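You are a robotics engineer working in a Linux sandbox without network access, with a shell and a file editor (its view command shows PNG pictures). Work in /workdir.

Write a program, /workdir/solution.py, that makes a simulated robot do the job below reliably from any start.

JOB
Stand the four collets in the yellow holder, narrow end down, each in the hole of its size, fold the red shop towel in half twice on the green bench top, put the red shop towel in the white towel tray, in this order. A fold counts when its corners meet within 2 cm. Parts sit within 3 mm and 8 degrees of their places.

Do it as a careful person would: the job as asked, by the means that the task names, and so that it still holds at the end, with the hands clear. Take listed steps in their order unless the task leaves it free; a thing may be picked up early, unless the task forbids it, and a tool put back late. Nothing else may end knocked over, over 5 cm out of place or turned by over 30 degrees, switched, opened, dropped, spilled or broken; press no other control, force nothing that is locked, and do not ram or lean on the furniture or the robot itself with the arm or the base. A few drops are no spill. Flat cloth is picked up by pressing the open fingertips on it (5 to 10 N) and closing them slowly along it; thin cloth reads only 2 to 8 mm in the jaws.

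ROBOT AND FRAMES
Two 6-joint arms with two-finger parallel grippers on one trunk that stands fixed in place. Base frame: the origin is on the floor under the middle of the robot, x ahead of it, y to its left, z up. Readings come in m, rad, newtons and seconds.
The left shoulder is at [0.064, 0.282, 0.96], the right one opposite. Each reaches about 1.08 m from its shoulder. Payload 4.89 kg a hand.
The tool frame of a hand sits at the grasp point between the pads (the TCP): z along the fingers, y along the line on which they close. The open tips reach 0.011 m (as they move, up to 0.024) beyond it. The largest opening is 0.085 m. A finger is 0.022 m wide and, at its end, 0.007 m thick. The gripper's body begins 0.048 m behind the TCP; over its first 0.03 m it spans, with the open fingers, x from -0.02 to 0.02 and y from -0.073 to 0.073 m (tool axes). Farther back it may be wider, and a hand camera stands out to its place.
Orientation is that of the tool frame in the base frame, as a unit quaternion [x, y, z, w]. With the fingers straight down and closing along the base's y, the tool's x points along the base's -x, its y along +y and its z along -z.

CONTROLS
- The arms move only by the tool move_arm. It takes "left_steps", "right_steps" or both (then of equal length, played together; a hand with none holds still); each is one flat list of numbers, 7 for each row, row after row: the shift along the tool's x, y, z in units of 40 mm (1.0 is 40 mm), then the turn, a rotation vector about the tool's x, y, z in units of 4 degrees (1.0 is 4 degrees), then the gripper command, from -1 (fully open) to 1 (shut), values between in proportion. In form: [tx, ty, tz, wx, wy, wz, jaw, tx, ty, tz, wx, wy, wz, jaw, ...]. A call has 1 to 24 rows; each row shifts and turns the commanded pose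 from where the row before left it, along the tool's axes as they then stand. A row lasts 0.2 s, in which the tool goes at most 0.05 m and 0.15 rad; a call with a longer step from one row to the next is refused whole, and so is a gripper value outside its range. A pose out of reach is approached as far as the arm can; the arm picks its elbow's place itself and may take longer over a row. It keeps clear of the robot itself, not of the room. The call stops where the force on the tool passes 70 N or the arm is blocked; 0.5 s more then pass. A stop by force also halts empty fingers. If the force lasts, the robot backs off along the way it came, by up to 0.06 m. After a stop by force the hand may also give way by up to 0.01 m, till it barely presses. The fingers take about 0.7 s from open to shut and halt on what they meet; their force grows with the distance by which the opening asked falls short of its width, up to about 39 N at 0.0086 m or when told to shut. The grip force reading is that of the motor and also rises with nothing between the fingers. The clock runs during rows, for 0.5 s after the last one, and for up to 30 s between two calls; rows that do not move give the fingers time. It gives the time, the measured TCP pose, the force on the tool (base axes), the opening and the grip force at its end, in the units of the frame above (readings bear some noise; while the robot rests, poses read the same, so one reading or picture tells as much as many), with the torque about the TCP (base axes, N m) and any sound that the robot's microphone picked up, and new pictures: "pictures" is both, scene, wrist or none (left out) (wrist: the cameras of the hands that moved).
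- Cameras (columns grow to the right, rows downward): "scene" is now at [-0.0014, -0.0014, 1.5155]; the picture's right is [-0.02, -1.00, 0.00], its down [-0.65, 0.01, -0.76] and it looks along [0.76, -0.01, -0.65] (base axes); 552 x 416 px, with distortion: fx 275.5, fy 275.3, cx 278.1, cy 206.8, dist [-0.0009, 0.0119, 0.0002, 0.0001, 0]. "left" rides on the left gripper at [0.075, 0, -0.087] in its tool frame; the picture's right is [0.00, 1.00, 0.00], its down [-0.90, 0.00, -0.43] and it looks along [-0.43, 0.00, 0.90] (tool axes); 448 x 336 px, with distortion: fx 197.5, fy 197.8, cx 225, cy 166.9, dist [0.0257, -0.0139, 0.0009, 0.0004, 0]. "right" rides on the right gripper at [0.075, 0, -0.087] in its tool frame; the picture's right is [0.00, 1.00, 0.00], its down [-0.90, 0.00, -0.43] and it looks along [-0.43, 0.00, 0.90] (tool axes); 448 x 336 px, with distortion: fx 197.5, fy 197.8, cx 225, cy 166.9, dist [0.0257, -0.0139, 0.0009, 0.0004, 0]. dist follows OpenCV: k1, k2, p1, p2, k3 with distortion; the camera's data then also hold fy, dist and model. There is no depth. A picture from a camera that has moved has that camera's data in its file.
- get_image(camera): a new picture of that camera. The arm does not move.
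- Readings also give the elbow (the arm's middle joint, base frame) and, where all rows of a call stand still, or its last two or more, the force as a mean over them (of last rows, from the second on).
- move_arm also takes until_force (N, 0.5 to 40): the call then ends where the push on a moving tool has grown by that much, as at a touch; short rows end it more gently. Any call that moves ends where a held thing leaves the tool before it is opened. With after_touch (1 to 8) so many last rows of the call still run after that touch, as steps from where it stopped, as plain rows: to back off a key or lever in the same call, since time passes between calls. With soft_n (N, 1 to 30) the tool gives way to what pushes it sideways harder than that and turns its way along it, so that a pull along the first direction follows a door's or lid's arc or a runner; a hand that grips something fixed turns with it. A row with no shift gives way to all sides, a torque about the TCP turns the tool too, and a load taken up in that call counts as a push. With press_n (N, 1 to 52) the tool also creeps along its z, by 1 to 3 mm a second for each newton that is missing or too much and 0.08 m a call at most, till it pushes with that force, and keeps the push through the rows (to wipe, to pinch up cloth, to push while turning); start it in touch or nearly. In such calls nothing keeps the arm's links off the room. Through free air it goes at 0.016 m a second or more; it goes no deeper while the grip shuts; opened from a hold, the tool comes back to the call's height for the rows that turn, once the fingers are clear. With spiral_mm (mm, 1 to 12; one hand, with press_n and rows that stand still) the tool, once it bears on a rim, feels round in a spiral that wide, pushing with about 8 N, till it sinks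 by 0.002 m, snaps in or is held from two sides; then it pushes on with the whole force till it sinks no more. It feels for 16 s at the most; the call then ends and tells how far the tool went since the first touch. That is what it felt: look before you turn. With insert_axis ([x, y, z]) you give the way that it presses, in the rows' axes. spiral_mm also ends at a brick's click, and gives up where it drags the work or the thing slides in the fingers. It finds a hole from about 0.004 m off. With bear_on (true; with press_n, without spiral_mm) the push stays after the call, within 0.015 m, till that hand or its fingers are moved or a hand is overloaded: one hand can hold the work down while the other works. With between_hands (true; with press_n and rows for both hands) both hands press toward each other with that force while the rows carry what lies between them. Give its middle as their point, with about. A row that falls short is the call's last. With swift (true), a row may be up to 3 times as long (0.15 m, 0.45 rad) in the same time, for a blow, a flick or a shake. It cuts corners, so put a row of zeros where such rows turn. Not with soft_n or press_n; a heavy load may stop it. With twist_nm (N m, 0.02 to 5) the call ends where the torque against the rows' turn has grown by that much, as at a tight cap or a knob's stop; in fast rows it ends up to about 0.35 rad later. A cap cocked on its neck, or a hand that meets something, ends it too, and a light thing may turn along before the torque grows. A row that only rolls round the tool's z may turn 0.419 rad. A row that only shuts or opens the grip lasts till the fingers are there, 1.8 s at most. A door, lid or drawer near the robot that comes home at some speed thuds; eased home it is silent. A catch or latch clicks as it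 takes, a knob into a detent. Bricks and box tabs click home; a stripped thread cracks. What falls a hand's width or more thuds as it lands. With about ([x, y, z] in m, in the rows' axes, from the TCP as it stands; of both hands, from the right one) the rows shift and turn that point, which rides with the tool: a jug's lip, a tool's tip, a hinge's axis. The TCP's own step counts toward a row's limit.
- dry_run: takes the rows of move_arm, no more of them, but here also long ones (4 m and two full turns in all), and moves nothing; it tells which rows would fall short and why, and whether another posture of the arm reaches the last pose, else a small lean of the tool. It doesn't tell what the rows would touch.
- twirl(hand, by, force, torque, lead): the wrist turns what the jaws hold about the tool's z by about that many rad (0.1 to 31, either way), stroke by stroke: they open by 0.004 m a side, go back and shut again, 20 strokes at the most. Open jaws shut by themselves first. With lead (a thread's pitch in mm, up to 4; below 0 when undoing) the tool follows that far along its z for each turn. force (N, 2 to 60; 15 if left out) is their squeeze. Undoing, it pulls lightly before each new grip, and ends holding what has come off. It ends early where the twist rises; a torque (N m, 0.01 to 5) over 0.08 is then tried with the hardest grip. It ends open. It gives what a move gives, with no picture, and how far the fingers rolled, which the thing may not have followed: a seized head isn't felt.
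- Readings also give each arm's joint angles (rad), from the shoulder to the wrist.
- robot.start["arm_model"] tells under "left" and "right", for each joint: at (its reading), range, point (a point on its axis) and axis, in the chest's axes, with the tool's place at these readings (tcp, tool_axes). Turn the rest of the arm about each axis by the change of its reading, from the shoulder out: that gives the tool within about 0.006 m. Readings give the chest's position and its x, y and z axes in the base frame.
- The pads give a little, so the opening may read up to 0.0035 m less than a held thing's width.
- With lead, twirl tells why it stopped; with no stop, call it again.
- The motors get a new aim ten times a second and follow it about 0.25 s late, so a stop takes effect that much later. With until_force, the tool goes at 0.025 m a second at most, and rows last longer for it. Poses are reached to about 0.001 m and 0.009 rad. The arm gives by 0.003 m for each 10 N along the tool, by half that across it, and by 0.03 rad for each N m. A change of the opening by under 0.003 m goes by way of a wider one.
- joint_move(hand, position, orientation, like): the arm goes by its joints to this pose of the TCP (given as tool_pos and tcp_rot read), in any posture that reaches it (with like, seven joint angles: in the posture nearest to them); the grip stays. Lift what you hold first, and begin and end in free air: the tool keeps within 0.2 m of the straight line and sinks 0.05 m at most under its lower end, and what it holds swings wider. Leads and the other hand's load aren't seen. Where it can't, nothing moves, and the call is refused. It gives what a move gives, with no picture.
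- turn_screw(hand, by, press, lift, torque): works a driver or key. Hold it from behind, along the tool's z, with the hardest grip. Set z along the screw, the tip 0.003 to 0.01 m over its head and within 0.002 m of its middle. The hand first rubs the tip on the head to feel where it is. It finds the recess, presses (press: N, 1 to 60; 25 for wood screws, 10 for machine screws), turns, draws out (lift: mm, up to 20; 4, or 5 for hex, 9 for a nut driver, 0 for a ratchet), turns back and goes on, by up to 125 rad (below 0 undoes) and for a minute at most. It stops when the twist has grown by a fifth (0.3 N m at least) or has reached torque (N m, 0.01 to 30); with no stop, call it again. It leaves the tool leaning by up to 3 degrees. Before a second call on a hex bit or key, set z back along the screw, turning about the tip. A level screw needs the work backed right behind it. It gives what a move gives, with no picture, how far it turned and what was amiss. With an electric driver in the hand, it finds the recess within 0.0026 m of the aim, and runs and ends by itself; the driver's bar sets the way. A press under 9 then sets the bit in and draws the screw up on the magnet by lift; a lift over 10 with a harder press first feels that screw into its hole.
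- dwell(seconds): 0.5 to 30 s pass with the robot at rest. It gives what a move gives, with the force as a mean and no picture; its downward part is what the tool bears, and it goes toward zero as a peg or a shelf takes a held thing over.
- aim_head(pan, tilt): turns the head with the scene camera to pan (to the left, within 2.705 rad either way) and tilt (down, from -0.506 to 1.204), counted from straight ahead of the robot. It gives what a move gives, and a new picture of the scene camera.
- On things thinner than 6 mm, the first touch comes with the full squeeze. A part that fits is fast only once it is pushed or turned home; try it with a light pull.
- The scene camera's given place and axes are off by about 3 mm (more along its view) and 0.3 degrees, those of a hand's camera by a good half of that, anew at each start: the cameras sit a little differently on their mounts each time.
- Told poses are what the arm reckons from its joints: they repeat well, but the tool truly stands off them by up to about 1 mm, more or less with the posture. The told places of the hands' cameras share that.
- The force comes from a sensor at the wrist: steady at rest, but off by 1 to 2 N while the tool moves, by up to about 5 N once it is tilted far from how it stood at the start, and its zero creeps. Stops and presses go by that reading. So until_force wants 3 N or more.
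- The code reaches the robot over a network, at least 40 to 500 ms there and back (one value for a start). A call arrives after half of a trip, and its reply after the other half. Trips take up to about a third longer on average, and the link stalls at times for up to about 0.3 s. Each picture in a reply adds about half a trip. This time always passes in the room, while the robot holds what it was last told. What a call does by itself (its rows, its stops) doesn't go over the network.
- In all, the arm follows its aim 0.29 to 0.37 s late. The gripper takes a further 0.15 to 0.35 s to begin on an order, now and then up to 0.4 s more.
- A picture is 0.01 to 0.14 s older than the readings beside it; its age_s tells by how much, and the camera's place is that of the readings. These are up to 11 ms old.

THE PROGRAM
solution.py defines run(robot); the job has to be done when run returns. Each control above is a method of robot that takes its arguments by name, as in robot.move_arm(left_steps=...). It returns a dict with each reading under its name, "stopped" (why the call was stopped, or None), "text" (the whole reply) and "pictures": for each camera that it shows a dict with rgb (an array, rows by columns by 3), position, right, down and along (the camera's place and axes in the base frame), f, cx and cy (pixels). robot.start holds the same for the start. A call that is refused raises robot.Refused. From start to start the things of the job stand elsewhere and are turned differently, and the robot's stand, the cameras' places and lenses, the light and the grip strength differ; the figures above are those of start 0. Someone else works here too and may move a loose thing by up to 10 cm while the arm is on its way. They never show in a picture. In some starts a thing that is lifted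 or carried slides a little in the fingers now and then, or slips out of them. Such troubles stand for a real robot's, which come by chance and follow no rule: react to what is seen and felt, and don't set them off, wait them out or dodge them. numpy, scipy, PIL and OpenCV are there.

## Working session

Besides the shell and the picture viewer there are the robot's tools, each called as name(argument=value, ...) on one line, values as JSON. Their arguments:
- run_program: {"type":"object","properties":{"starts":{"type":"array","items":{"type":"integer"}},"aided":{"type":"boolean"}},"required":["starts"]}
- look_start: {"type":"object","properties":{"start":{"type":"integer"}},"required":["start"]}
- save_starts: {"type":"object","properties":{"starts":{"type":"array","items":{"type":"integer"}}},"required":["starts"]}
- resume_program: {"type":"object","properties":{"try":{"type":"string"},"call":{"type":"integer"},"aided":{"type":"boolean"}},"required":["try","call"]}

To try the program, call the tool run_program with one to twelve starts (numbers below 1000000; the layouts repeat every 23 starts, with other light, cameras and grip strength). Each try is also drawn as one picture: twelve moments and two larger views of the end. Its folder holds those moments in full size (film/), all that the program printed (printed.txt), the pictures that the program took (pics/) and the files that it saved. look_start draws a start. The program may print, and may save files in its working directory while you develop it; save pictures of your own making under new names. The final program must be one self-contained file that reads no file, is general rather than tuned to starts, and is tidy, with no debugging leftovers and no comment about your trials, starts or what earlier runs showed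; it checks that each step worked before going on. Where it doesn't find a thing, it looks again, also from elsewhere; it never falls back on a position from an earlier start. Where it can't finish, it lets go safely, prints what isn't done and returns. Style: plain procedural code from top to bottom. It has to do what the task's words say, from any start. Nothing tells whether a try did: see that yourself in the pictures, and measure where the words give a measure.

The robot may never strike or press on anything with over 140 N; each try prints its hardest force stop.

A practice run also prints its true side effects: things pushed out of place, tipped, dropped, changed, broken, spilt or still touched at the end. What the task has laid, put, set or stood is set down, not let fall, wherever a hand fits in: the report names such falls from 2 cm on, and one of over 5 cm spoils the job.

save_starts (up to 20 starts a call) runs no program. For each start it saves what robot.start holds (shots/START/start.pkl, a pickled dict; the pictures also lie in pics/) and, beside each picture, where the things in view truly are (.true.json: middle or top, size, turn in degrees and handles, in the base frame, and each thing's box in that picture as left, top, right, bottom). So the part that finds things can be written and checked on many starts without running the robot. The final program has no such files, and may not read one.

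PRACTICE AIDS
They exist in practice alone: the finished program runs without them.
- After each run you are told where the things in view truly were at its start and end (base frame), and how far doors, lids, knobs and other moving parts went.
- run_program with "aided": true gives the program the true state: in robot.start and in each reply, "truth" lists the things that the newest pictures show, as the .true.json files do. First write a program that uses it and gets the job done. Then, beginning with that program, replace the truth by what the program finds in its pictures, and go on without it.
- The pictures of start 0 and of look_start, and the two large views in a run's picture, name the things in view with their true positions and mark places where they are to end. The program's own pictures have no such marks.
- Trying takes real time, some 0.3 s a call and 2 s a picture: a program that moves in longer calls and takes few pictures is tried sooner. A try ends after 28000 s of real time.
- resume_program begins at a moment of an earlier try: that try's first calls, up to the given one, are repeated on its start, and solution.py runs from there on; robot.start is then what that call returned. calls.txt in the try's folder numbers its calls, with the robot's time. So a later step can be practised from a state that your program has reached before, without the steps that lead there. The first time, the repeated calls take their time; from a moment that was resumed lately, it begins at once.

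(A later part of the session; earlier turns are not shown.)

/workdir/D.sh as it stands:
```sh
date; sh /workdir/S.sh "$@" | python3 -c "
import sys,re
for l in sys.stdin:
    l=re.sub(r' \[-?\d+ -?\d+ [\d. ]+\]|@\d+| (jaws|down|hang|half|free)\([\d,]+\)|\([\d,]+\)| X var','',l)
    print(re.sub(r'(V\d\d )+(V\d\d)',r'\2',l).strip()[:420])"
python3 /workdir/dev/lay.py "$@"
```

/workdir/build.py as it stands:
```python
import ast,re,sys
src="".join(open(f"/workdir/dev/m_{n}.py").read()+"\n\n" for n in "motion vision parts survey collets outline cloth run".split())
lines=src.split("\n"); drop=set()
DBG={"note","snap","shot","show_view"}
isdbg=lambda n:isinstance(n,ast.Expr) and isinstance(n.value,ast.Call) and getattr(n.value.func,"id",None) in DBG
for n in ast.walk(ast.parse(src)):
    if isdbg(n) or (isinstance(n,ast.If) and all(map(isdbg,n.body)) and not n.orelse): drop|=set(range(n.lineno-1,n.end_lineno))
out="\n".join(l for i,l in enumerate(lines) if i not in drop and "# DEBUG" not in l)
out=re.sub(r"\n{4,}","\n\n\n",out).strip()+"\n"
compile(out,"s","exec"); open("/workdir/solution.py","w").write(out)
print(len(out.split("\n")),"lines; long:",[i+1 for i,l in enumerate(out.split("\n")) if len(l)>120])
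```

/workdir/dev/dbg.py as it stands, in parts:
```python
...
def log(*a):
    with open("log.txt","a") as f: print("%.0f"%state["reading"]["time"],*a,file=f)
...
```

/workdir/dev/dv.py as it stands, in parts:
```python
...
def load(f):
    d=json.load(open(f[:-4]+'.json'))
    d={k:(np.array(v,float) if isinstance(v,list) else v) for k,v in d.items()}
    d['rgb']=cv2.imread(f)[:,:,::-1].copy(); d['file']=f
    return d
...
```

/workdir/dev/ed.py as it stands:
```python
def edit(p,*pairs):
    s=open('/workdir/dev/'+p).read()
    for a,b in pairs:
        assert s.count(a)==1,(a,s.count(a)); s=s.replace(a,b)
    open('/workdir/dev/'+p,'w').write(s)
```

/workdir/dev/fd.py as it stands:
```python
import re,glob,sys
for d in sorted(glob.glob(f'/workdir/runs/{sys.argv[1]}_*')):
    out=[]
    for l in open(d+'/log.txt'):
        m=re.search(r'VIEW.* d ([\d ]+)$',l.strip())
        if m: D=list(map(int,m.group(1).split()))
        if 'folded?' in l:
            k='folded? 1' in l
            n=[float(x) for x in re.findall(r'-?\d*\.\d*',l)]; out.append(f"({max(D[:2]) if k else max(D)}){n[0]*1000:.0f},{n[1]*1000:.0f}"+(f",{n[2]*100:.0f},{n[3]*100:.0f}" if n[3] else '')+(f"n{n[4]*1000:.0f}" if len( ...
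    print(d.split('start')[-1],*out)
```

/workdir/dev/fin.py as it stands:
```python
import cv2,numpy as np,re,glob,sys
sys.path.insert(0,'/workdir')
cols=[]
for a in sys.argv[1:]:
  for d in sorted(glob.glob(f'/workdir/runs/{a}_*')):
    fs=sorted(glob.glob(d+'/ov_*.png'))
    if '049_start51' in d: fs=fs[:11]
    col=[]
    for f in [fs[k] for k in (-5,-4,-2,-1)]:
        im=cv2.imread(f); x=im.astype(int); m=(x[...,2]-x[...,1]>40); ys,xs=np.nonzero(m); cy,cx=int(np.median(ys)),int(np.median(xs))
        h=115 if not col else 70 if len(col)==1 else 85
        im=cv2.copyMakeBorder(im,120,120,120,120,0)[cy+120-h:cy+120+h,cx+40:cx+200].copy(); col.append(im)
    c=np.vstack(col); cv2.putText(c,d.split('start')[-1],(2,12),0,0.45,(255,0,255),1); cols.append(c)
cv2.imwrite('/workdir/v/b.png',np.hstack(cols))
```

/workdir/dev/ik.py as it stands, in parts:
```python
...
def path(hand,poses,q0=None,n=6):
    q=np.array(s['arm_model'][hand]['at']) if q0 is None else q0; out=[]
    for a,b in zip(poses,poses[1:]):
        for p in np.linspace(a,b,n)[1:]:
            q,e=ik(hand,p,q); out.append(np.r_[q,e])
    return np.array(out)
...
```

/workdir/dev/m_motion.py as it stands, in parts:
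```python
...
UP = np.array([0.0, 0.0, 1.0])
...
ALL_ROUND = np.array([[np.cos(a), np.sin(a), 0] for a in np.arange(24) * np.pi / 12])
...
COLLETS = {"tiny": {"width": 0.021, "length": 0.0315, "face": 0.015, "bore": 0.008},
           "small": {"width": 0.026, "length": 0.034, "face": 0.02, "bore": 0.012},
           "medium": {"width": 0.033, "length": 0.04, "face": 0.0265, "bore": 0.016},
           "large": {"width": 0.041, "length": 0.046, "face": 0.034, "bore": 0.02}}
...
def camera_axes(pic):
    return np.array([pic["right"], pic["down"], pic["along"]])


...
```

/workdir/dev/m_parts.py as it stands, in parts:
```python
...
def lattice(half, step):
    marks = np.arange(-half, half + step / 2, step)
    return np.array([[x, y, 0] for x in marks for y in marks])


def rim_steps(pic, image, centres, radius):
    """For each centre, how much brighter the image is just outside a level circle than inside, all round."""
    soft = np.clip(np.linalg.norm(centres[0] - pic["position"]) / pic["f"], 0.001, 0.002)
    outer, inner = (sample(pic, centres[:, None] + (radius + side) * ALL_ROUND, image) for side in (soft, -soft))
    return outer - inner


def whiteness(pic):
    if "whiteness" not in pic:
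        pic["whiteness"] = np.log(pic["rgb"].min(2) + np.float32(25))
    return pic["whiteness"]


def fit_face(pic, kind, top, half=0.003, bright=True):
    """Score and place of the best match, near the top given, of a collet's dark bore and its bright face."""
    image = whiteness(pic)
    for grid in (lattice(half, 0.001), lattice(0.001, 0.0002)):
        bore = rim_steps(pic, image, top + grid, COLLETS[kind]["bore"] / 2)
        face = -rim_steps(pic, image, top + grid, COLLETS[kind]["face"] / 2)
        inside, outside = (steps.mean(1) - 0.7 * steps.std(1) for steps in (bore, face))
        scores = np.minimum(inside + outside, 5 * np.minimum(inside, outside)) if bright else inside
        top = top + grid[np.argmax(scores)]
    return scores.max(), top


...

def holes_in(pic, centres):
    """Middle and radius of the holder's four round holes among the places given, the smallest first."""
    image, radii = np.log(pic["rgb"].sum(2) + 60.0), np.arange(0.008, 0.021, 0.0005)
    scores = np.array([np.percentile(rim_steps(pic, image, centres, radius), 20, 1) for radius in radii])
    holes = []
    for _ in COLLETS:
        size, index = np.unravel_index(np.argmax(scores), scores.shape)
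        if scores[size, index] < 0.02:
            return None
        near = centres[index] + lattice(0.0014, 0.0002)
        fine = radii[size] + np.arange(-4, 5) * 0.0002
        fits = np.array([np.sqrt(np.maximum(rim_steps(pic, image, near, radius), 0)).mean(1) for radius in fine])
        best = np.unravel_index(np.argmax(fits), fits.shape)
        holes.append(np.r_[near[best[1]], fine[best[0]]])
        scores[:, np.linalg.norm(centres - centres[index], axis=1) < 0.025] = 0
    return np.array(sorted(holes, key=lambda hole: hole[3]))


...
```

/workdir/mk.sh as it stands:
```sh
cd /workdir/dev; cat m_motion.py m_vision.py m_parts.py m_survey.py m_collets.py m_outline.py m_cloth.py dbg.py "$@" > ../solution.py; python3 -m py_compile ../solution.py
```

run_program(starts=[51,55,57,58,59,60,61,62,63,64,65,66], aided=true)

```text
start 51: the program ran to its end; ended at 634 s after 346 calls; force stops 0; side effects: none; picture: runs/054_start51/film.png
truly, at the start (base frame, m): large collet middle [0.929, 0.417, 0.763], turned 61.0 degrees; medium collet middle [0.966, 0.35, 0.76], turned 91.0 degrees; small collet middle [0.701, 0.311, 0.757], turned -153.0 degrees; tiny collet middle [0.849, 0.327, 0.756], turned -30.0 degrees; red shop towel middle [0.947, 0.004, 0.76], its own corners [[0.93, -0.048, 0.741], [1.032, -0.095, 0.777], [0.982, -0.041, 0.769], [0.861, 0.135, 0.741]], 25% lying open; green bench top top [0.97, -0.05, 0.74], turned -90.0 degrees; white towel tray top [0.783, -0.327, 0.744], turned -92.0 degrees; white towel tray middle [0.783, -0.327, 0.755], turned -92.0 degrees
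truly, at the end (base frame, m): large collet middle [0.875, 0.251, 0.769], turned 62.0 degrees; medium collet middle [0.819, 0.25, 0.766], turned 151.0 degrees; small collet middle [0.767, 0.25, 0.763], turned -107.0 degrees; tiny collet middle [0.721, 0.25, 0.762], turned 7.0 degrees; red shop towel middle [0.775, -0.328, 0.748], its own corners [[0.686, -0.405, 0.747], [0.676, -0.398, 0.747], [0.675, -0.396, 0.748], [0.678, -0.405, 0.745]], 27% lying open; green bench top top [0.97, -0.05, 0.74], turned -90.0 degrees; white towel tray top [0.783, -0.327, 0.744], turned -92.0 degrees
Done: the collets stand in the holder and the folded towel lies in the tray.

start 55: the program ran to its end; ended at 647 s after 333 calls; force stops 0; side effects: none; picture: runs/054_start55/film.png
truly, at the start (base frame, m): large collet middle [0.827, 0.424, 0.763], turned 132.0 degrees; medium collet middle [0.733, 0.582, 0.76], turned -113.0 degrees; small collet middle [0.661, 0.385, 0.757], turned 69.0 degrees; red shop towel middle [0.878, 0.044, 0.757], its own corners [[0.86, -0.007, 0.741], [0.94, -0.068, 0.753], [0.976, 0.08, 0.741], [0.827, 0.178, 0.741]], 33% lying open; green bench top top [0.97, 0.05, 0.74], turned -90.0 degrees; white towel tray top [0.851, -0.362, 0.744], turned -84.0 degrees
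truly, at the end (base frame, m): large collet middle [0.876, 0.349, 0.769], turned -167.0 degrees; medium collet middle [0.82, 0.349, 0.766], turned -173.0 degrees; small collet middle [0.767, 0.35, 0.763], turned 129.0 degrees; tiny collet middle [0.723, 0.35, 0.762], turned 67.0 degrees; red shop towel middle [0.849, -0.367, 0.748], its own corners [[0.757, -0.445, 0.747], [0.762, -0.449, 0.749], [0.757, -0.444, 0.754], [0.758, -0.451, 0.745]], 27% lying open; green bench top top [0.97, 0.05, 0.74], turned -90.0 degrees; white towel tray top [0.851, -0.362, 0.744], turned -84.0 degrees
Done: the collets stand in the holder and the folded towel lies in the tray.

start 57: the program ran to its end; ended at 1077 s after 466 calls; force stops 0; side effects: none; picture: runs/054_start57/film.png
truly, at the start (base frame, m): large collet middle [0.909, 0.33, 0.763], turned 59.0 degrees; medium collet middle [0.836, 0.376, 0.76], turned 121.0 degrees; small collet middle [0.801, 0.317, 0.757], turned 170.0 degrees; tiny collet middle [0.668, 0.4, 0.756], turned -8.0 degrees; red shop towel middle [0.848, -0.044, 0.757], its own corners [[0.829, -0.102, 0.741], [0.929, -0.153, 0.776], [0.929, -0.051, 0.741], [0.777, 0.004, 0.744]], 29% lying open; green bench top top [0.97, -0.05, 0.74], turned -90.0 degrees; white towel tray top [0.918, -0.455, 0.744], turned -66.0 degrees
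truly, at the end (base frame, m): large collet middle [0.875, 0.25, 0.769], turned 15.0 degrees; medium collet middle [0.819, 0.25, 0.766], turned -116.0 degrees; small collet middle [0.767, 0.251, 0.763], turned -95.0 degrees; tiny collet middle [0.721, 0.251, 0.762], turned -9.0 degrees; red shop towel middle [0.915, -0.46, 0.748], its own corners [[0.862, -0.567, 0.747], [0.855, -0.567, 0.748], [0.851, -0.564, 0.752], [0.858, -0.57, 0.745]], 27% lying open; green bench top top [0.97, -0.05, 0.74], turned -90.0 degrees; white towel tray top [0.918, -0.455, 0.744], turned -66.0 degrees
Done: the collets stand in the holder and the folded towel lies in the tray.

start 58: the program ran to its end; ended at 651 s after 312 calls; force stops 0; side effects: none; picture: runs/054_start58/film.png
truly, at the start (base frame, m): large collet middle [0.751, 0.486, 0.763], turned -48.0 degrees; medium collet middle [0.882, 0.31, 0.76], turned -160.0 degrees; small collet middle [0.829, 0.375, 0.757], turned -20.0 degrees; tiny collet middle [0.848, 0.181, 0.756], turned -123.0 degrees; red shop towel middle [0.869, 0.034, 0.758], its own corners [[0.85, -0.016, 0.741], [0.944, -0.085, 0.775], [0.957, 0.022, 0.741], [0.748, 0.162, 0.741]], 27% lying open; green bench top top [0.97, -0.05, 0.74], turned -90.0 degrees; white towel tray top [0.938, -0.407, 0.744], turned -108.0 degrees
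truly, at the end (base frame, m): large collet middle [0.876, 0.251, 0.769], turned -93.0 degrees; medium collet middle [0.82, 0.251, 0.766], turned -130.0 degrees; small collet middle [0.768, 0.251, 0.763], turned -112.0 degrees; tiny collet middle [0.722, 0.251, 0.762], turned -153.0 degrees; red shop towel middle [0.935, -0.409, 0.748], its own corners [[0.819, -0.441, 0.747], [0.822, -0.448, 0.749], [0.818, -0.441, 0.75], [0.818, -0.447, 0.745]], 27% lying open; green bench top top [0.97, -0.05, 0.74], turned -90.0 degrees; white towel tray top [0.938, -0.407, 0.744], turned -108.0 degrees
Done: the collets stand in the holder and the folded towel lies in the tray.

start 59: the program ran to its end; ended at 482 s after 273 calls; force stops 0; side effects: none; picture: runs/054_start59/film.png
truly, at the start (base frame, m): large collet middle [0.932, 0.243, 0.763], turned -145.0 degrees; medium collet middle [0.801, 0.274, 0.76], turned -90.0 degrees; small collet middle [0.796, 0.355, 0.757], turned -126.0 degrees; tiny collet middle [0.711, 0.323, 0.756], turned 5.0 degrees; red shop towel middle [0.952, -0.097, 0.758], its own corners [[0.932, -0.147, 0.741], [1.036, -0.187, 0.776], [1.064, -0.088, 0.741], [0.845, 0.009, 0.741]], 31% lying open; green bench top top [0.97, -0.1, 0.74], turned -90.0 degrees; white towel tray top [0.819, -0.473, 0.744], turned -117.0 degrees
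truly, at the end (base frame, m): large collet middle [0.876, 0.201, 0.769], turned 154.0 degrees; medium collet middle [0.82, 0.199, 0.766], turned 29.0 degrees; small collet middle [0.768, 0.199, 0.763], turned -81.0 degrees; tiny collet middle [0.722, 0.201, 0.762], turned -55.0 degrees; red shop towel middle [0.819, -0.466, 0.748], its own corners [[0.762, -0.361, 0.756], [0.769, -0.351, 0.745], [0.766, -0.356, 0.747], [0.771, -0.358, 0.749]], 27% lying open; green bench top top [0.97, -0.1, 0.74], turned -90.0 degrees; white towel tray top [0.819, -0.473, 0.744], turned -117.0 degrees; white towel tray middle [0.819, -0.473, 0.755], turned -117.0 degrees
Done: the collets stand in the holder and the folded towel lies in the tray.

start 60: the program ran to its end; ended at 587 s after 297 calls; force stops 0; side effects: none; picture: runs/054_start60/film.png
truly, at the start (base frame, m): large collet middle [0.679, 0.345, 0.763], turned -150.0 degrees; medium collet middle [0.937, 0.264, 0.76], turned 172.0 degrees; small collet middle [0.834, 0.304, 0.757], turned -104.0 degrees; tiny collet middle [0.715, 0.287, 0.756], turned 104.0 degrees; red shop towel middle [0.888, -0.071, 0.759], its own corners [[0.896, -0.115, 0.741], [1.009, -0.1, 0.777], [0.927, -0.092, 0.772], [0.777, 0.02, 0.741]], 23% lying open; green bench top top [0.97, -0.1, 0.74], turned -90.0 degrees; white towel tray top [0.881, -0.411, 0.744], turned -80.0 degrees
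truly, at the end (base frame, m): large collet middle [0.875, 0.201, 0.769], turned 164.0 degrees; medium collet middle [0.819, 0.201, 0.766], turned -142.0 degrees; small collet middle [0.768, 0.201, 0.763], turned -150.0 degrees; tiny collet middle [0.722, 0.201, 0.762], turned 45.0 degrees; red shop towel middle [0.877, -0.414, 0.747], its own corners [[0.791, -0.499, 0.746], [0.794, -0.501, 0.748], [0.791, -0.495, 0.749], [0.793, -0.502, 0.745]], 26% lying open; green bench top top [0.97, -0.1, 0.74], turned -90.0 degrees; white towel tray top [0.881, -0.411, 0.744], turned -80.0 degrees
Done: the collets stand in the holder and the folded towel lies in the tray.

start 61: the program ran to its end; ended at 743 s after 378 calls; force stops 0; side effects: none; picture: runs/054_start61/film.png
truly, at the start (base frame, m): large collet middle [0.915, 0.49, 0.763], turned -46.0 degrees; medium collet middle [0.909, 0.383, 0.76], turned -51.0 degrees; small collet middle [0.717, 0.488, 0.757], turned 31.0 degrees; tiny collet middle [0.848, 0.375, 0.756], turned -143.0 degrees; red shop towel middle [0.906, 0.045, 0.759], its own corners [[0.88, -0.001, 0.741], [0.973, -0.064, 0.776], [0.894, -0.008, 0.783], [0.828, 0.183, 0.741]], 24% lying open; green bench top top [0.97, 0.0, 0.74], turned -90.0 degrees; white towel tray top [0.817, -0.247, 0.744], turned -100.0 degrees; white towel tray middle [0.817, -0.247, 0.755], turned -100.0 degrees
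truly, at the end (base frame, m): large collet middle [0.875, 0.3, 0.769], turned -46.0 degrees; medium collet middle [0.82, 0.3, 0.766], turned -111.0 degrees; small collet middle [0.769, 0.3, 0.763], turned 76.0 degrees; tiny collet middle [0.722, 0.301, 0.762], turned -158.0 degrees; red shop towel middle [0.813, -0.247, 0.749], its own corners [[0.715, -0.307, 0.747], [0.71, -0.303, 0.747], [0.703, -0.299, 0.751], [0.705, -0.309, 0.745]], 26% lying open; green bench top top [0.97, 0.0, 0.74], turned -90.0 degrees; white towel tray top [0.817, -0.247, 0.744], turned -100.0 degrees
Done: the collets stand in the holder and the folded towel lies in the tray.

start 62: the program ran to its end; ended at 670 s after 297 calls; force stops 0; side effects: none; picture: runs/054_start62/film.png
truly, at the start (base frame, m): large collet middle [0.874, 0.371, 0.763], turned 82.0 degrees; medium collet middle [0.708, 0.319, 0.76], turned 106.0 degrees; small collet middle [0.753, 0.432, 0.757], turned 132.0 degrees; tiny collet middle [0.846, 0.155, 0.756], turned -38.0 degrees; red shop towel middle [0.901, -0.074, 0.758], its own corners [[0.9, -0.118, 0.741], [1.02, -0.142, 0.775], [0.942, -0.122, 0.782], [0.754, 0.026, 0.741]], 26% lying open; green bench top top [0.97, -0.1, 0.74], turned -90.0 degrees; white towel tray top [0.89, -0.356, 0.744], turned -87.0 degrees; white towel tray middle [0.89, -0.356, 0.755], turned -87.0 degrees
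truly, at the end (base frame, m): large collet middle [0.876, 0.2, 0.769], turned 82.0 degrees; medium collet middle [0.82, 0.199, 0.766], turned 166.0 degrees; small collet middle [0.769, 0.2, 0.763], turned 87.0 degrees; tiny collet middle [0.721, 0.2, 0.762], turned 50.0 degrees; red shop towel middle [0.886, -0.359, 0.748], its own corners [[0.802, -0.437, 0.747], [0.797, -0.436, 0.748], [0.791, -0.433, 0.748], [0.791, -0.443, 0.745]], 27% lying open; green bench top top [0.97, -0.1, 0.74], turned -90.0 degrees; white towel tray top [0.89, -0.356, 0.744], turned -87.0 degrees
Done: the collets stand in the holder and the folded towel lies in the tray.

start 63: the program ran to its end; ended at 842 s after 444 calls; force stops 0; side effects: none; picture: runs/054_start63/film.png
truly, at the start (base frame, m): large collet middle [0.753, 0.214, 0.763], turned 171.0 degrees; medium collet middle [0.768, 0.426, 0.76], turned 85.0 degrees; small collet middle [0.858, 0.199, 0.757], turned 27.0 degrees; tiny collet middle [0.953, 0.193, 0.756], turned -96.0 degrees; red shop towel middle [0.836, -0.11, 0.758], its own corners [[0.812, -0.151, 0.741], [0.906, -0.213, 0.776], [0.931, -0.112, 0.741], [0.747, 0.008, 0.741]], 30% lying open; green bench top top [0.97, -0.15, 0.74], turned -90.0 degrees; white towel tray top [0.771, -0.506, 0.744], turned -90.0 degrees
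truly, at the end (base frame, m): large collet middle [0.876, 0.151, 0.769], turned -105.0 degrees; medium collet middle [0.82, 0.151, 0.766], turned 129.0 degrees; small collet middle [0.767, 0.15, 0.763], turned -143.0 degrees; tiny collet middle [0.722, 0.151, 0.762], turned -93.0 degrees; red shop towel middle [0.764, -0.51, 0.747], its own corners [[0.666, -0.582, 0.746], [0.668, -0.585, 0.748], [0.667, -0.578, 0.75], [0.667, -0.585, 0.745]], 26% lying open; green bench top top [0.97, -0.15, 0.74], turned -90.0 degrees; white towel tray top [0.771, -0.506, 0.744], turned -90.0 degrees; white towel tray middle [0.771, -0.506, 0.755], turned -90.0 degrees
Done: the collets stand in the holder and the folded towel lies in the tray.

start 64: the program ran to its end; ended at 693 s after 352 calls; force stops 0; side effects: none; picture: runs/054_start64/film.png
truly, at the start (base frame, m): large collet middle [0.757, 0.229, 0.763], turned 123.0 degrees; medium collet middle [0.926, 0.413, 0.76], turned 175.0 degrees; small collet middle [0.778, 0.498, 0.757], turned -77.0 degrees; tiny collet middle [0.732, 0.347, 0.756], turned 135.0 degrees; red shop towel middle [0.915, -0.02, 0.757], its own corners [[0.912, -0.066, 0.741], [1.027, -0.073, 0.777], [1.039, 0.062, 0.741], [0.775, 0.072, 0.741]], 34% lying open; green bench top top [0.97, 0.0, 0.74], turned -90.0 degrees; white towel tray top [0.817, -0.337, 0.744], turned -115.0 degrees; white towel tray middle [0.817, -0.337, 0.755], turned -115.0 degrees
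truly, at the end (base frame, m): large collet middle [0.877, 0.3, 0.769], turned -137.0 degrees; medium collet middle [0.82, 0.3, 0.766], turned 176.0 degrees; small collet middle [0.768, 0.3, 0.763], turned -76.0 degrees; tiny collet middle [0.721, 0.301, 0.762], turned 135.0 degrees; red shop towel middle [0.81, -0.337, 0.748], its own corners [[0.698, -0.368, 0.747], [0.693, -0.367, 0.748], [0.69, -0.359, 0.749], [0.69, -0.368, 0.745]], 27% lying open; green bench top top [0.97, 0.0, 0.74], turned -90.0 degrees; white towel tray top [0.817, -0.337, 0.744], turned -115.0 degrees
Done: the collets stand in the holder and the folded towel lies in the tray.

start 65: the program ran to its end; ended at 559 s after 298 calls; force stops 0; side effects: none; picture: runs/054_start65/film.png
truly, at the start (base frame, m): large collet middle [0.978, 0.421, 0.763], turned -88.0 degrees; medium collet middle [0.668, 0.467, 0.76], turned -99.0 degrees; small collet middle [0.754, 0.389, 0.757], turned -158.0 degrees; tiny collet middle [0.965, 0.37, 0.756], turned 79.0 degrees; red shop towel middle [0.897, -0.038, 0.757], its own corners [[0.889, -0.089, 0.741], [1.0, -0.121, 0.776], [0.992, -0.047, 0.741], [0.811, 0.114, 0.741]], 29% lying open; white towel tray top [0.929, -0.308, 0.744], turned -95.0 degrees; white towel tray middle [0.929, -0.308, 0.755], turned -95.0 degrees
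truly, at the end (base frame, m): large collet middle [0.876, 0.3, 0.769], turned -132.0 degrees; medium collet middle [0.819, 0.3, 0.766], turned -39.0 degrees; small collet middle [0.768, 0.299, 0.763], turned 156.0 degrees; tiny collet middle [0.722, 0.299, 0.762], turned -19.0 degrees; red shop towel middle [0.925, -0.313, 0.748], its own corners [[0.822, -0.375, 0.747], [0.824, -0.378, 0.747], [0.819, -0.371, 0.748], [0.82, -0.376, 0.745]], 27% lying open; green bench top top [0.97, 0.0, 0.74], turned -90.0 degrees; white towel tray top [0.929, -0.308, 0.744], turned -95.0 degrees
Done: the collets stand in the holder and the folded towel lies in the tray.

start 66: the program ran to its end; ended at 610 s after 320 calls; force stops 0; side effects: none; picture: runs/054_start66/film.png
truly, at the start (base frame, m): large collet middle [0.794, 0.436, 0.763], turned 134.0 degrees; medium collet middle [0.756, 0.316, 0.76], turned 79.0 degrees; small collet middle [0.894, 0.323, 0.757], turned -140.0 degrees; tiny collet middle [0.693, 0.493, 0.756], turned -129.0 degrees; red shop towel middle [0.88, 0.026, 0.756], its own corners [[0.865, -0.017, 0.741], [0.968, -0.067, 0.776], [0.996, 0.022, 0.741], [0.806, 0.141, 0.741]], 31% lying open; green bench top top [0.97, -0.05, 0.74], turned -90.0 degrees; white towel tray top [0.909, -0.337, 0.744], turned -113.0 degrees
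truly, at the end (base frame, m): large collet middle [0.875, 0.249, 0.769], turned 134.0 degrees; medium collet middle [0.82, 0.251, 0.766], turned -132.0 degrees; small collet middle [0.769, 0.25, 0.763], turned -34.0 degrees; tiny collet middle [0.722, 0.251, 0.762], turned 171.0 degrees; red shop towel middle [0.902, -0.339, 0.748], its own corners [[0.79, -0.368, 0.747], [0.786, -0.371, 0.749], [0.782, -0.362, 0.749], [0.781, -0.369, 0.745]], 27% lying open; green bench top top [0.97, -0.05, 0.74], turned -90.0 degrees; white towel tray top [0.909, -0.337, 0.744], turned -113.0 degrees
Done: the collets stand in the holder and the folded towel lies in the tray.
```

```bash
cd /workdir && sh D.sh 054 | sed 's/ follow \[[^]]*\] [^ ]* [^ ]*//g' | grep -v "^mean\|^std"; python3 dev/fd.py 054; python3 dev/fin.py 054
```

```text
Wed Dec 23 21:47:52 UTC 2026
054_start51 0 !!73:slip right tiny [ !!107:slip right tiny [ V10 V11 DONE t 629
054_start55 0 !!107:short[0.006] V10 V11 DONE t 642
054_start57 0 spiral [ 0.003 -0.001 0.013 0.006 -0.004 -0.01 ] [-1.9 3.8 5 right medium right medium right medium right medium V10 V11 DONE t 1070
054_start58 0 V10 V11 DONE t 644
054_start59 0 V09 V10 DONE t 476
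054_start60 0 V10 V11 DONE t 580
054_start61 0 V13 V14 DONE t 738
054_start62 0 V10 V11 DONE t 662
054_start63 0 !!116:slip right small  !!184:slip right small  !!295:slip right large  !!335:slip right large  !!370:slip right large  V10 V11 DONE t 836
054_start64 0 !!148:slip V14 V15 DONE t 686
054_start65 0 V10 V11 DONE t 553
054_start66 0 V02 pinchl1.7/14 V11 V12 DONE t 604
51 (13)6,7,96,2n4 (12)6,8n6 (13)4,8n3 (10)17,5,94,3n3 (10)16,5n3 (11)9,6n4 (14)14,5,96,3n3
55 (5)3,8,96,5n4 (6)2,5n3 (5)5,3n3 (14)15,5,97,2n3 (13)14,7n4 (12)11,6n4 (11)15,3,97,2n3
57 (8)5,5,97,2n3 (8)3,6n3 (8)1,9n3 (8)14,1,96,2n3 (7)16,1n3 (7)9,4n3 (12)13,4,97,2n4
58 (7)6,8,96,6n4 (8)5,9n5 (7)5,8n3 (15)11,5,97,3n3 (14)10,3n2 (13)11,4n3 (8)16,7,97,2n3
59 (11)2,7,98,3n4 (9)4,6n4 (9)5,5n4 (10)11,0,98,5n2 (9)12,1n3 (9)12,1n3 (16)14,5,98,2n2
60 (6)-1,6,98,3n3 (6)0,4n3 (6)3,3n4 (11)11,4,97,3n3 (11)12,4n2 (11)10,4n4 (8)12,2,96,2n3
61 (10)8,9,96,5n6 (10)9,8n4 (10)2,10n6 (14)15,2,96,6n6 (14)14,3n4 (15)10,5n6 (15)15,5,95,2n4
62 (11)4,8,98,3n3 (11)8,9n4 (12)2,13n9 (13)12,2,95,7n3 (13)11,2n2 (12)10,1n2 (13)14,4,97,2n3
63 (5)2,8,98,3n3 (4)4,6n3 (5)6,4n4 (9)13,4,97,2n4 (9)10,5n3 (8)10,4n3 (9)13,4,97,2n4
64 (10)7,8,96,2n4 (9)7,8n4 (9)5,8n4 (9)15,5,94,4n3 (10)15,2n2 (12)13,4n3 (12)13,6,98,2n3
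65 (6)4,6,97,2n6 (6)5,7n5 (5)4,4n3 (8)11,3,97,2n3 (7)11,2n2 (7)9,4n4 (9)13,6,97,2n3
66 (9)7,6,96,2n4 (9)5,6n2 (9)2,7n4 (8)13,3,95,3n3 (8)14,2n2 (9)10,3n3 (10)11,4,97,2n3
```

```bash
cd /workdir; sed -n '/pick medium/,/pick large/p' runs/054_start57/log.txt | sed 's/{.*//' | cut -c1-190 | head -90; grep -B3 -A3 '!!' runs/054_start55/log.txt | cut -c1-200
```

```text
123 pick medium [0.836 0.376 0.761] 0.0 0.0 0.0 0.01 0.013
126  bore medium 0.9026 [0.001 0.001 0.   ] 0.0
128  bore medium 0.9282 [0. 0. 0.] 0.0
135  grip 0.0329 23.4 [0.3 0.2 0.9]
140  down [-0.     0.     0.023  0.     0.    -0.004] [0.  0.2 1.5] 0.0314
157  spiral [ 0.003 -0.001  0.013  0.006 -0.004 -0.01 ] [-1.9  3.8  5.7]
163  bore medium -0.0737 [ 0.    -0.001  0.   ] 0.625
182  bore medium 0.0251 [-0.004  0.007  0.   ] 0.0
182  bore medium 0.0638 [ 0.017 -0.024  0.   ] 0.0
182  bore medium 0.0193 [ 0.015 -0.003  0.   ] 0.0
182  fit medium -0.0683 
202  bore medium 0.0426 [0.026 0.017 0.   ] 0.75
202  bore medium 0.3008 [-0.01   0.003  0.   ] 0.25
202  bore medium 0.0659 [ 0.011 -0.007  0.   ] 0.8333
202  fit medium 0.1200 
222  bore medium 0.0778 [-0.015  0.024  0.   ] 0.8333
222  bore medium 0.0152 [0.011 0.002 0.   ] 0.8333
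222  bore medium 0.0418 [-0.015  0.001  0.   ] 1.0
222  fit medium -0.0030 
245  bore medium 0.0277 [-0.002  0.004  0.   ] 0.0
245  bore medium 0.0160 [-0.009  0.002  0.   ] 0.0
245  bore medium 0.0269 [0.02 0.01 0.  ] 0.0
245  fit medium -0.0395 
266  bore medium 0.0718 [-0.024  0.014  0.   ] 1.0
266  bore medium 0.2330 [-0.008 -0.005  0.   ] 0.1666
266  bore medium 0.0591 [ 0.018 -0.01   0.   ] 1.0
266  fit medium 0.1955 
266 right medium [0.813 0.247 0.762] [-0.539  0.749 -0.385] 9.3414 -0.9475 -2.0661 0.01 0.013 [0.787 0.448 0.744 0.034 0.    0.   ]
298  bore medium 0.0466 [-0.005 -0.008  0.   ] 0.75
298  bore medium 0.0344 [0.01  0.024 0.   ] 0.5833
298  bore medium 0.0236 [-0.026 -0.004  0.   ] 0.875
298  fit medium -0.0588 
318  bore medium 0.0250 [-0.023  0.007  0.   ] 0.0
318  bore medium 0.0481 [ 0.015 -0.025  0.   ] 0.0
318  bore medium 0.0190 [ 0.016 -0.003  0.   ] 0.0
318  fit medium -0.0693 
338  bore medium 0.0415 [0.019 0.01  0.   ] 0.6666
338  bore medium 0.2664 [-0.011  0.002  0.   ] 0.25
338  bore medium 0.0683 [ 0.017 -0.002  0.   ] 1.0
338  fit medium 0.1858 
338 right medium [0.813 0.247 0.764] [-0.603  0.711 -0.36 ] 9.2393 -0.8672 -1.9394 0.01 0.013 [0.789 0.448 0.744 0.161 0.    0.   ]
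370  bore medium 0.0351 [0.021 0.009 0.   ] 0.7083
370  bore medium 0.2857 [-0.01   0.003  0.   ] 0.0833
370  bore medium 0.0566 [ 0.012 -0.004  0.   ] 0.8333
370  fit medium 0.1716 
390  bore medium 0.0242 [-0.005  0.007  0.   ] 0.0
390  bore medium 0.0578 [ 0.015 -0.025  0.   ] 0.0
390  bore medium 0.0155 [ 0.014 -0.008  0.   ] 0.0
390  fit medium -0.0698 
410  bore medium 0.0469 [-0.016 -0.009  0.   ] 0.7083
410  bore medium 0.0247 [0.026 0.004 0.   ] 0.625
410  bore medium 0.0323 [-0.024 -0.008  0.   ] 0.7916
410  fit medium 0.0638 
433  bore medium 0.0261 [-0.004  0.004  0.   ] 0.0
433  bore medium 0.0180 [-0.009  0.001  0.   ] 0.0
433  bore medium 0.0275 [-0.002 -0.004  0.   ] 0.0
433  fit medium -0.0455 
454  bore medium 0.0641 [-0.024  0.01   0.   ] 0.8333
454  bore medium 0.2215 [-0.008 -0.006  0.   ] 0.25
454  bore medium 0.0680 [ 0.014 -0.013  0.   ] 0.8333
454  fit medium 0.2110 
454 right medium [0.813 0.247 0.762] [-0.599  0.711 -0.368] 9.1680 -0.8707 -2.0471 0.01 0.013 [0.788 0.448 0.744 0.053 0.    0.   ]
487  bore medium 0.0358 [ 0.006 -0.012  0.   ] 0.4583
487  bore medium 0.0405 [0.007 0.024 0.   ] 0.7083
487  bore medium 0.0151 [-0.025 -0.002  0.   ] 0.9166
487  fit medium -0.0601 
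507  bore medium 0.0257 [-0.016  0.007  0.   ] 0.0
507  bore medium 0.0611 [ 0.016 -0.025  0.   ] 0.0
507  bore medium 0.0193 [ 0.015 -0.004  0.   ] 0.0
507  fit medium -0.0701 
527  bore medium 0.0408 [0.017 0.008 0.   ] 0.6666
527  bore medium 0.2481 [-0.011  0.003  0.   ] 0.125
527  bore medium 0.0613 [ 0.021 -0.001  0.   ] 1.0
527  fit medium 0.1827 
527 right medium [0.813 0.246 0.763] [-0.624  0.689 -0.369] 8.9728 -0.8347 -1.9491 0.01 0.013 [0.789 0.448 0.744 0.151 0.    0.   ]
543  grip 0.0329 23.5 [0.2 6.9 6.5]
558 pick medium [0.81  0.453 0.761] 0.0 0.0 0.0 0.01 0.013
563  bore medium 0.9564 [0.001 0.    0.   ] 0.0
566  bore medium 0.9767 [0.001 0.    0.   ] 0.0
572  grip 0.0318 23.3 [ 0.2 -0.6  0.3]
580  down [ 0.     0.    -0.001  0.004  0.002  0.   ] [0.2 0.2 1.1] 0.0318
585  bore medium 0.8576 [-0.     0.001  0.   ] 0.0
585 pick large [0.909 0.329 0.764] 0.0785 0.7853 0.0 0.0115 0.013
94 pick tiny [1.071 0.369 0.756] 0.75 0.0 0.5 0.0078 0.0021
98  bore tiny 0.4413 [-0.  0.  0.] 0.0
100  bore tiny 0.4389 [0.001 0.    0.   ] 0.0
107   !! None [0.006] [[ 1.073  0.369  0.769  0.507 -0.005 -0.004]] gap 0.591
107  grip 0.0 28.2 [-1.  -1.7  9.7]
129  bore tiny 0.4527 [-0.004  0.002  0.   ] 0.0
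129  bore tiny 0.3319 [-0.003  0.002  0.   ] 0.0
```

```bash
cd /workdir && awk '$2>126 && $2<165' runs/054_start57/calls.txt; python3 - <<'E'
import cv2,glob,numpy as np,json
d='/workdir/runs/054_start57'; ims=[]
for f in sorted(glob.glob(d+'/pics/*left.json')):
    j=json.load(open(f)); t=j.get('time_s',j.get('time'))
    if t is None: print(j.keys()); break
    if 127<t<166 or 246<t<250: ims.append(cv2.imread(f[:-4]+'png')); print(f,t)
cv2.imwrite('/workdir/v/a.png',np.hstack(ims[:4]))
E
grep -h " down \[" runs/04[3-9]_*/log.txt runs/054_*/log.txt | awk '{gsub(/[][]/," "); print $5}' | sort | uniq -c
```

```text
57 126.2 s move_arm
58 126.5 s get_image
59 128.4 s move_arm
60 128.7 s get_image
61 131.3 s move_arm
62 132.8 s move_arm
63 134.8 s move_arm
64 138.2 s move_arm
65 139.5 s move_arm
66 157.0 s move_arm
67 159.4 s move_arm
68 160.7 s move_arm
69 162.8 s move_arm
70 163.2 s get_image
dict_keys(['position', 'right', 'down', 'along', 'f', 'cx', 'cy', 'fy', 'dist', 'model', 'age_s'])
     67 -0.
     10 -0.001
     69 0.
     55 0.001
      2 0.002
      5 0.003
      1 0.005
      3 0.012
      2 0.013
      1 0.014
      1 0.015
      1 0.023Traceback (most recent call last):
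  File "<stdin>", line 7, in <module>
    return _nx.concatenate(arrs, 1, dtype=dtype, casting=casting)
           ~~~~~~~~~~~~~~~^^^^^^^^^^^^^^^^^^^^^^^^^^^^^^^^^^^^^^^
ValueError: need at least one array to concatenate
```

View /workdir/v/a.png

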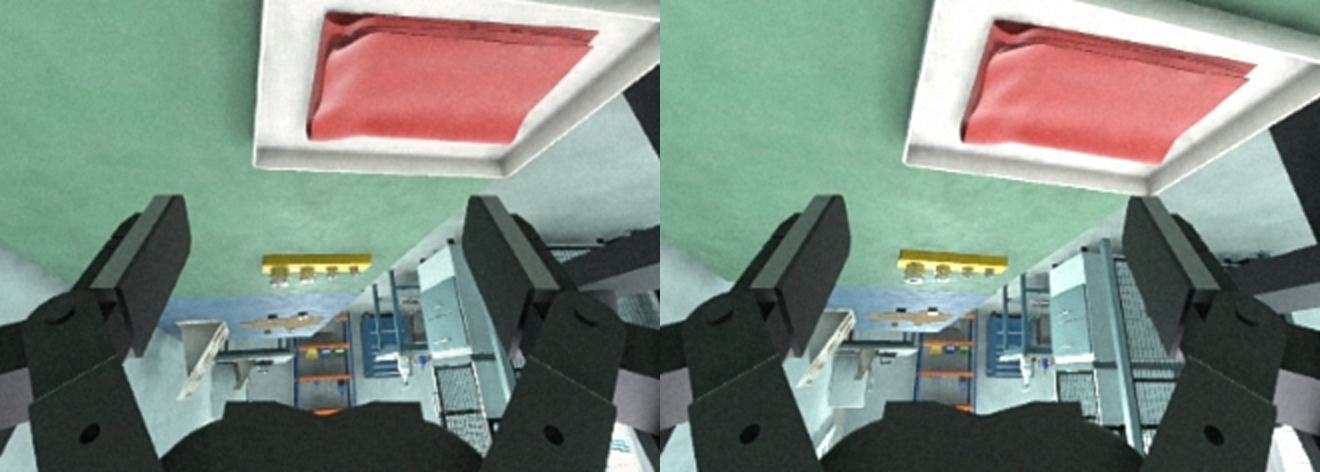

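```bash
cd /workdir && python3 - <<'E'
import cv2,glob,numpy as np,json
d='/workdir/runs/054_start57'
T=[float(l.split()[1]) for l in open(d+'/calls.txt') if 'get_image' in l or 'aim_head' in l]
fs=[f for f in sorted(glob.glob(d+'/pics/*.png')) if '/000_' not in f]
print(len(T),len(fs),fs[:3])
ims=[cv2.imread(f) for f,t in zip(fs,T) if 127<t<164 or 246<t<252]
cv2.imwrite('/workdir/v/a.png',np.hstack(ims[:4]))
E
grep -A3 " down \[[-0-9. ]* 0.0[12][0-9] " runs/04[3-9]_*/log.txt runs/054_*/log.txt | cut -c6-16,25-130
```

```text
154 154 ['/workdir/runs/054_start57/pics/002_scene.png', '/workdir/runs/054_start57/pics/004_left.png', '/workdir/runs/054_start57/pics/014_left.png']
043_start23:130  down [ 0.    -0.     0.013  0.002  0.     0.002] [ 0.1  0.3 -2.7] 0.0405
043_start23-148  spiral [ 0.001 -0.    -0.002  0.008 -0.008  0.016] [ 2.2 -2.1  6.2]
043_start23-153  bore large 0.5954 [0.003 0.001 0.   ] 0.0
043_start23-168  bore large 0.8623 [-0.004  0.013  0.   ] 0.0

043_start23:184  down [-0.     0.     0.014  0.006 -0.002 -0.004] [-0.2 -0.3 -1.7] 0.0396
043_start23-198   !! stopped in row 3 left hand: it sank and bears again or is held from two  [0.016] [[ 0.874  0.146
043_start23-198  spiral [ 0.002 -0.003 -0.002  0.01   0.008 -0.002] [-0.4  0.4 -0.7]
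043_start23-202  bore large 0.5934 [ 0.005 -0.     0.   ] 0.0

043_start23:233  down [ 0.001 -0.001  0.013  0.008  0.002 -0.   ] [ 2.6  0.  -2.3] 0.0393
043_start23-252  spiral [ 0.    -0.001 -0.     0.014  0.002  0.008] [8.7 6.2 7.8]
043_start23-255   !! None [0.007] [[ 0.869  0.146  0.793  0.006 -0.006  0.008]] gap 0.433
043_start23-258  bore large 0.6017 [0.004 0.    0.   ] 0.0

043_start23:324  down [ 0.     0.     0.012  0.    -0.002  0.006] [ 0.3  0.  -1.9] 0.0393
043_start23-335   !! stopped in row 3 left hand: it sank and bears again or is held from two  [0.014] [[ 0.876  0.151
043_start23-335  spiral [ 0.004  0.001 -0.001  0.006 -0.018  0.002] [ 1.3 -1.2 -1.3]
043_start23-339  bore large 0.6164 [0.003 0.001 0.   ] 0.0

043_start23:440  down [ 0.     0.     0.012  0.002  0.006 -0.004] [-0.1  0.1 -2.8] 0.0393
043_start23-456   !! stopped in row 3 left hand: it sank and bears again or is held from two  [0.013] [[ 0.876  0.151
043_start23-456  spiral [ 0.004  0.002 -0.001  0.002 -0.01   0.012] [ 0.4 -1.3  0.9]
043_start23-460  bore large 0.6052 [0.004 0.001 0.   ] 0.0

043_start23:490  down [-0.    -0.     0.015 -0.002  0.002 -0.002] [ 0.5  0.  -0.7] 0.0396
043_start23-505   !! stopped in row 3 left hand: it sank and bears again or is held from two  [0.016] [[ 0.875  0.147
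043_start23-505  spiral [ 0.003 -0.002 -0.001  0.016 -0.002 -0.002] [-0.4  0.   0.7]
043_start23-509  bore large 0.6143 [0.003 0.    0.   ] 0.0

043_start26:169  down [0.    0.001 0.012 0.004 0.002 0.004] [-0.4  0.7 -2.9] 0.0405
043_start26-180   !! stopped in row 3 left hand: it sank and bears again or is held from two  [0.013] [[ 0.876  0.301
043_start26-180  spiral [ 0.002  0.002 -0.     0.008 -0.01  -0.002] [ 0.4 -0.9 -0.6]
043_start26-185  bore large 0.7818 [0.002 0.001 0.   ] 0.0

054_start57:140  down [-0.     0.     0.023  0.     0.    -0.004] [0.  0.2 1.5] 0.0314
054_start57-157  spiral [ 0.003 -0.001  0.013  0.006 -0.004 -0.01 ] [-1.9  3.8  5.7]
054_start57-163  bore medium -0.0737 [ 0.    -0.001  0.   ] 0.625
054_start57-182  bore medium 0.0251 [-0.004  0.007  0.   ] 0.0
```

View /workdir/v/a.png

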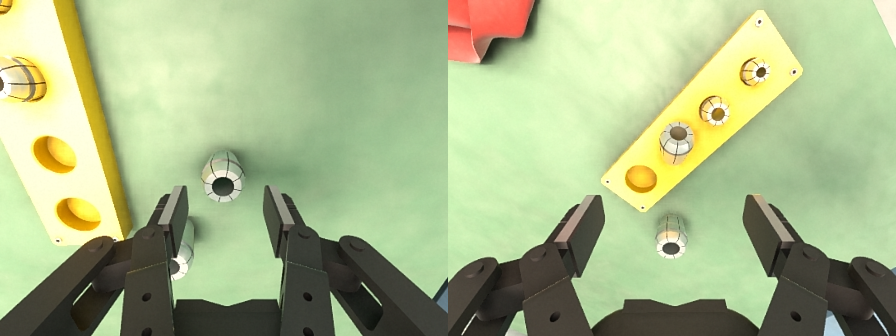

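```bash
cd /workdir/dev && python3 - <<'E'
from ed import edit
edit('m_parts.py',('''def rim_steps(pic, image, centres, radius):
    """For each centre, how much brighter the image is just outside a level circle than inside, all round."""''','''def rim_steps(pic, image, centres, radius, ring=ALL_ROUND):
    """For each centre, how much brighter the image is just outside a circle than inside, all round."""'''),
("(radius + side) * ALL_ROUND, image)","(radius + side) * ring, image)"),
('''def fit_face(pic, kind, top, half=0.003, bright=True):
    """Score and place of the best match, near the top given, of a collet's dark bore and its bright face."""
    image = whiteness(pic)
    for grid in (lattice(half, 0.001), lattice(0.001, 0.0002)):
        bore = rim_steps(pic, image, top + grid, COLLETS[kind]["bore"] / 2)
        face = -rim_steps(pic, image, top + grid, COLLETS[kind]["face"] / 2)
        inside, outside = (steps.mean(1) - 0.7 * steps.std(1) for steps in (bore, face))
''','''def face_scores(pic, kind, tops, ring=ALL_ROUND):
    """For each top, how well a dark bore shows there, and how well a bright face."""
    bore = rim_steps(pic, whiteness(pic), tops, COLLETS[kind]["bore"] / 2, ring)
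    face = -rim_steps(pic, whiteness(pic), tops, COLLETS[kind]["face"] / 2, ring)
    return [steps.mean(1) - 0.7 * steps.std(1) for steps in (bore, face)]


def fit_face(pic, kind, top, half=0.003, bright=True):
    """Score and place of the best match, near the top given, of an upright collet's wide end."""
    for grid in (lattice(half, 0.001), lattice(0.001, 0.0002)):
        inside, outside = face_scores(pic, kind, top + grid)
'''),
('''def holes_in(pic, centres):''','''def fit_cocked(pics, kind, hole):
    """Score, middle and axis of the best match of a collet that sticks aslant in the hole, wide end up."""
    length, fits = COLLETS[kind]["length"], []
    grid = np.vstack([lattice(0.004, 0.001) + (length - depth) * UP for depth in np.arange(0.001, 0.014, 0.002)])
    for tilt, turn in itertools.product((0.33, 0.48, 0.63), np.arange(16) * np.pi / 8):
        rot = Rotation.from_euler("yz", [tilt, turn]).as_matrix()
        tops = hole + grid @ rot.T
        scores = np.mean([face_scores(pic, kind, tops, ALL_ROUND @ rot.T)[0] for pic in pics], 0)
        fits.append((scores.max(), tops[np.argmax(scores)] - length / 2 * rot[:, 2], rot[:, 2]))
    return max(fits, key=lambda fit: fit[0])


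def holes_in(pic, centres):'''))
E
cd ..; python3 build.py; cat > dev/t6.py <<'E'
import cv2,glob,numpy as np,json,sys,re,time
sys.path.insert(0,'/workdir'); import solution as S
np.set_printoptions(precision=3,suppress=True)
d='/workdir/runs/054_start57'
L=open(d+'/log.txt').read().split('\n'); cam=[l for l in L if ' camera' in l][0]; n=[float(x) for x in re.findall(r'-?\d\.\d*',cam)]
err=np.array(n[:3]); holes=np.c_[np.array(n[4:]).reshape(4,2),[0.76]*4]
T=[float(l.split()[1]) for l in open(d+'/calls.txt') if 'get_image' in l or 'aim_head' in l]
fs=[f for f in sorted(glob.glob(d+'/pics/*.png')) if '/000_' not in f]
def load(f):
    p={k:np.array(v) if isinstance(v,list) else v for k,v in json.load(open(f[:-3]+'json')).items()}; p['rgb']=cv2.imread(f)[...,::-1]; p['opening']=0.085
    p['position']=p['position']-err@S.camera_axes(p); return p
for t in (202,266,410,527):
    pics=[load(f) for f,u in zip(fs,T) if u<t-1][-3:]
    for kind,h in (('medium',2),('large',2),('small',2),('small',1),('large',3),('medium',3)):
        t0=time.time(); r=S.fit_cocked(pics,kind,holes[h]); print(t,kind,h,round(float(r[0]),2),*(r[1:] if (kind,h)==('medium',2) else ()),end=' | ')
    print(round(time.time()-t0,1))
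E
python3 dev/t6.py
```

```text
1581 lines; long: [639, 1336]
202 medium 2 0.22 [0.813 0.246 0.767] [-0.417 -0.417  0.808] | 202 large 2 0.0 | 202 small 2 0.26 | 202 small 1 0.3 | 202 large 3 0.0 | 202 medium 3 0.01 | 0.4
266 medium 2 0.1 [0.813 0.246 0.767] [-0.417 -0.417  0.808] | 266 large 2 0.02 | 266 small 2 0.08 | 266 small 1 0.21 | 266 large 3 0.01 | 266 medium 3 0.02 | 0.3
410 medium 2 0.2 [0.814 0.243 0.767] [-0.544 -0.225  0.808] | 410 large 2 0.01 | 410 small 2 0.23 | 410 small 1 0.35 | 410 large 3 -0.0 | 410 medium 3 0.01 | 0.3
527 medium 2 0.22 [0.814 0.243 0.767] [-0.544 -0.225  0.808] | 527 large 2 0.02 | 527 small 2 0.28 | 527 small 1 0.17 | 527 large 3 -0.0 | 527 medium 3 0.01 | 0.3
```

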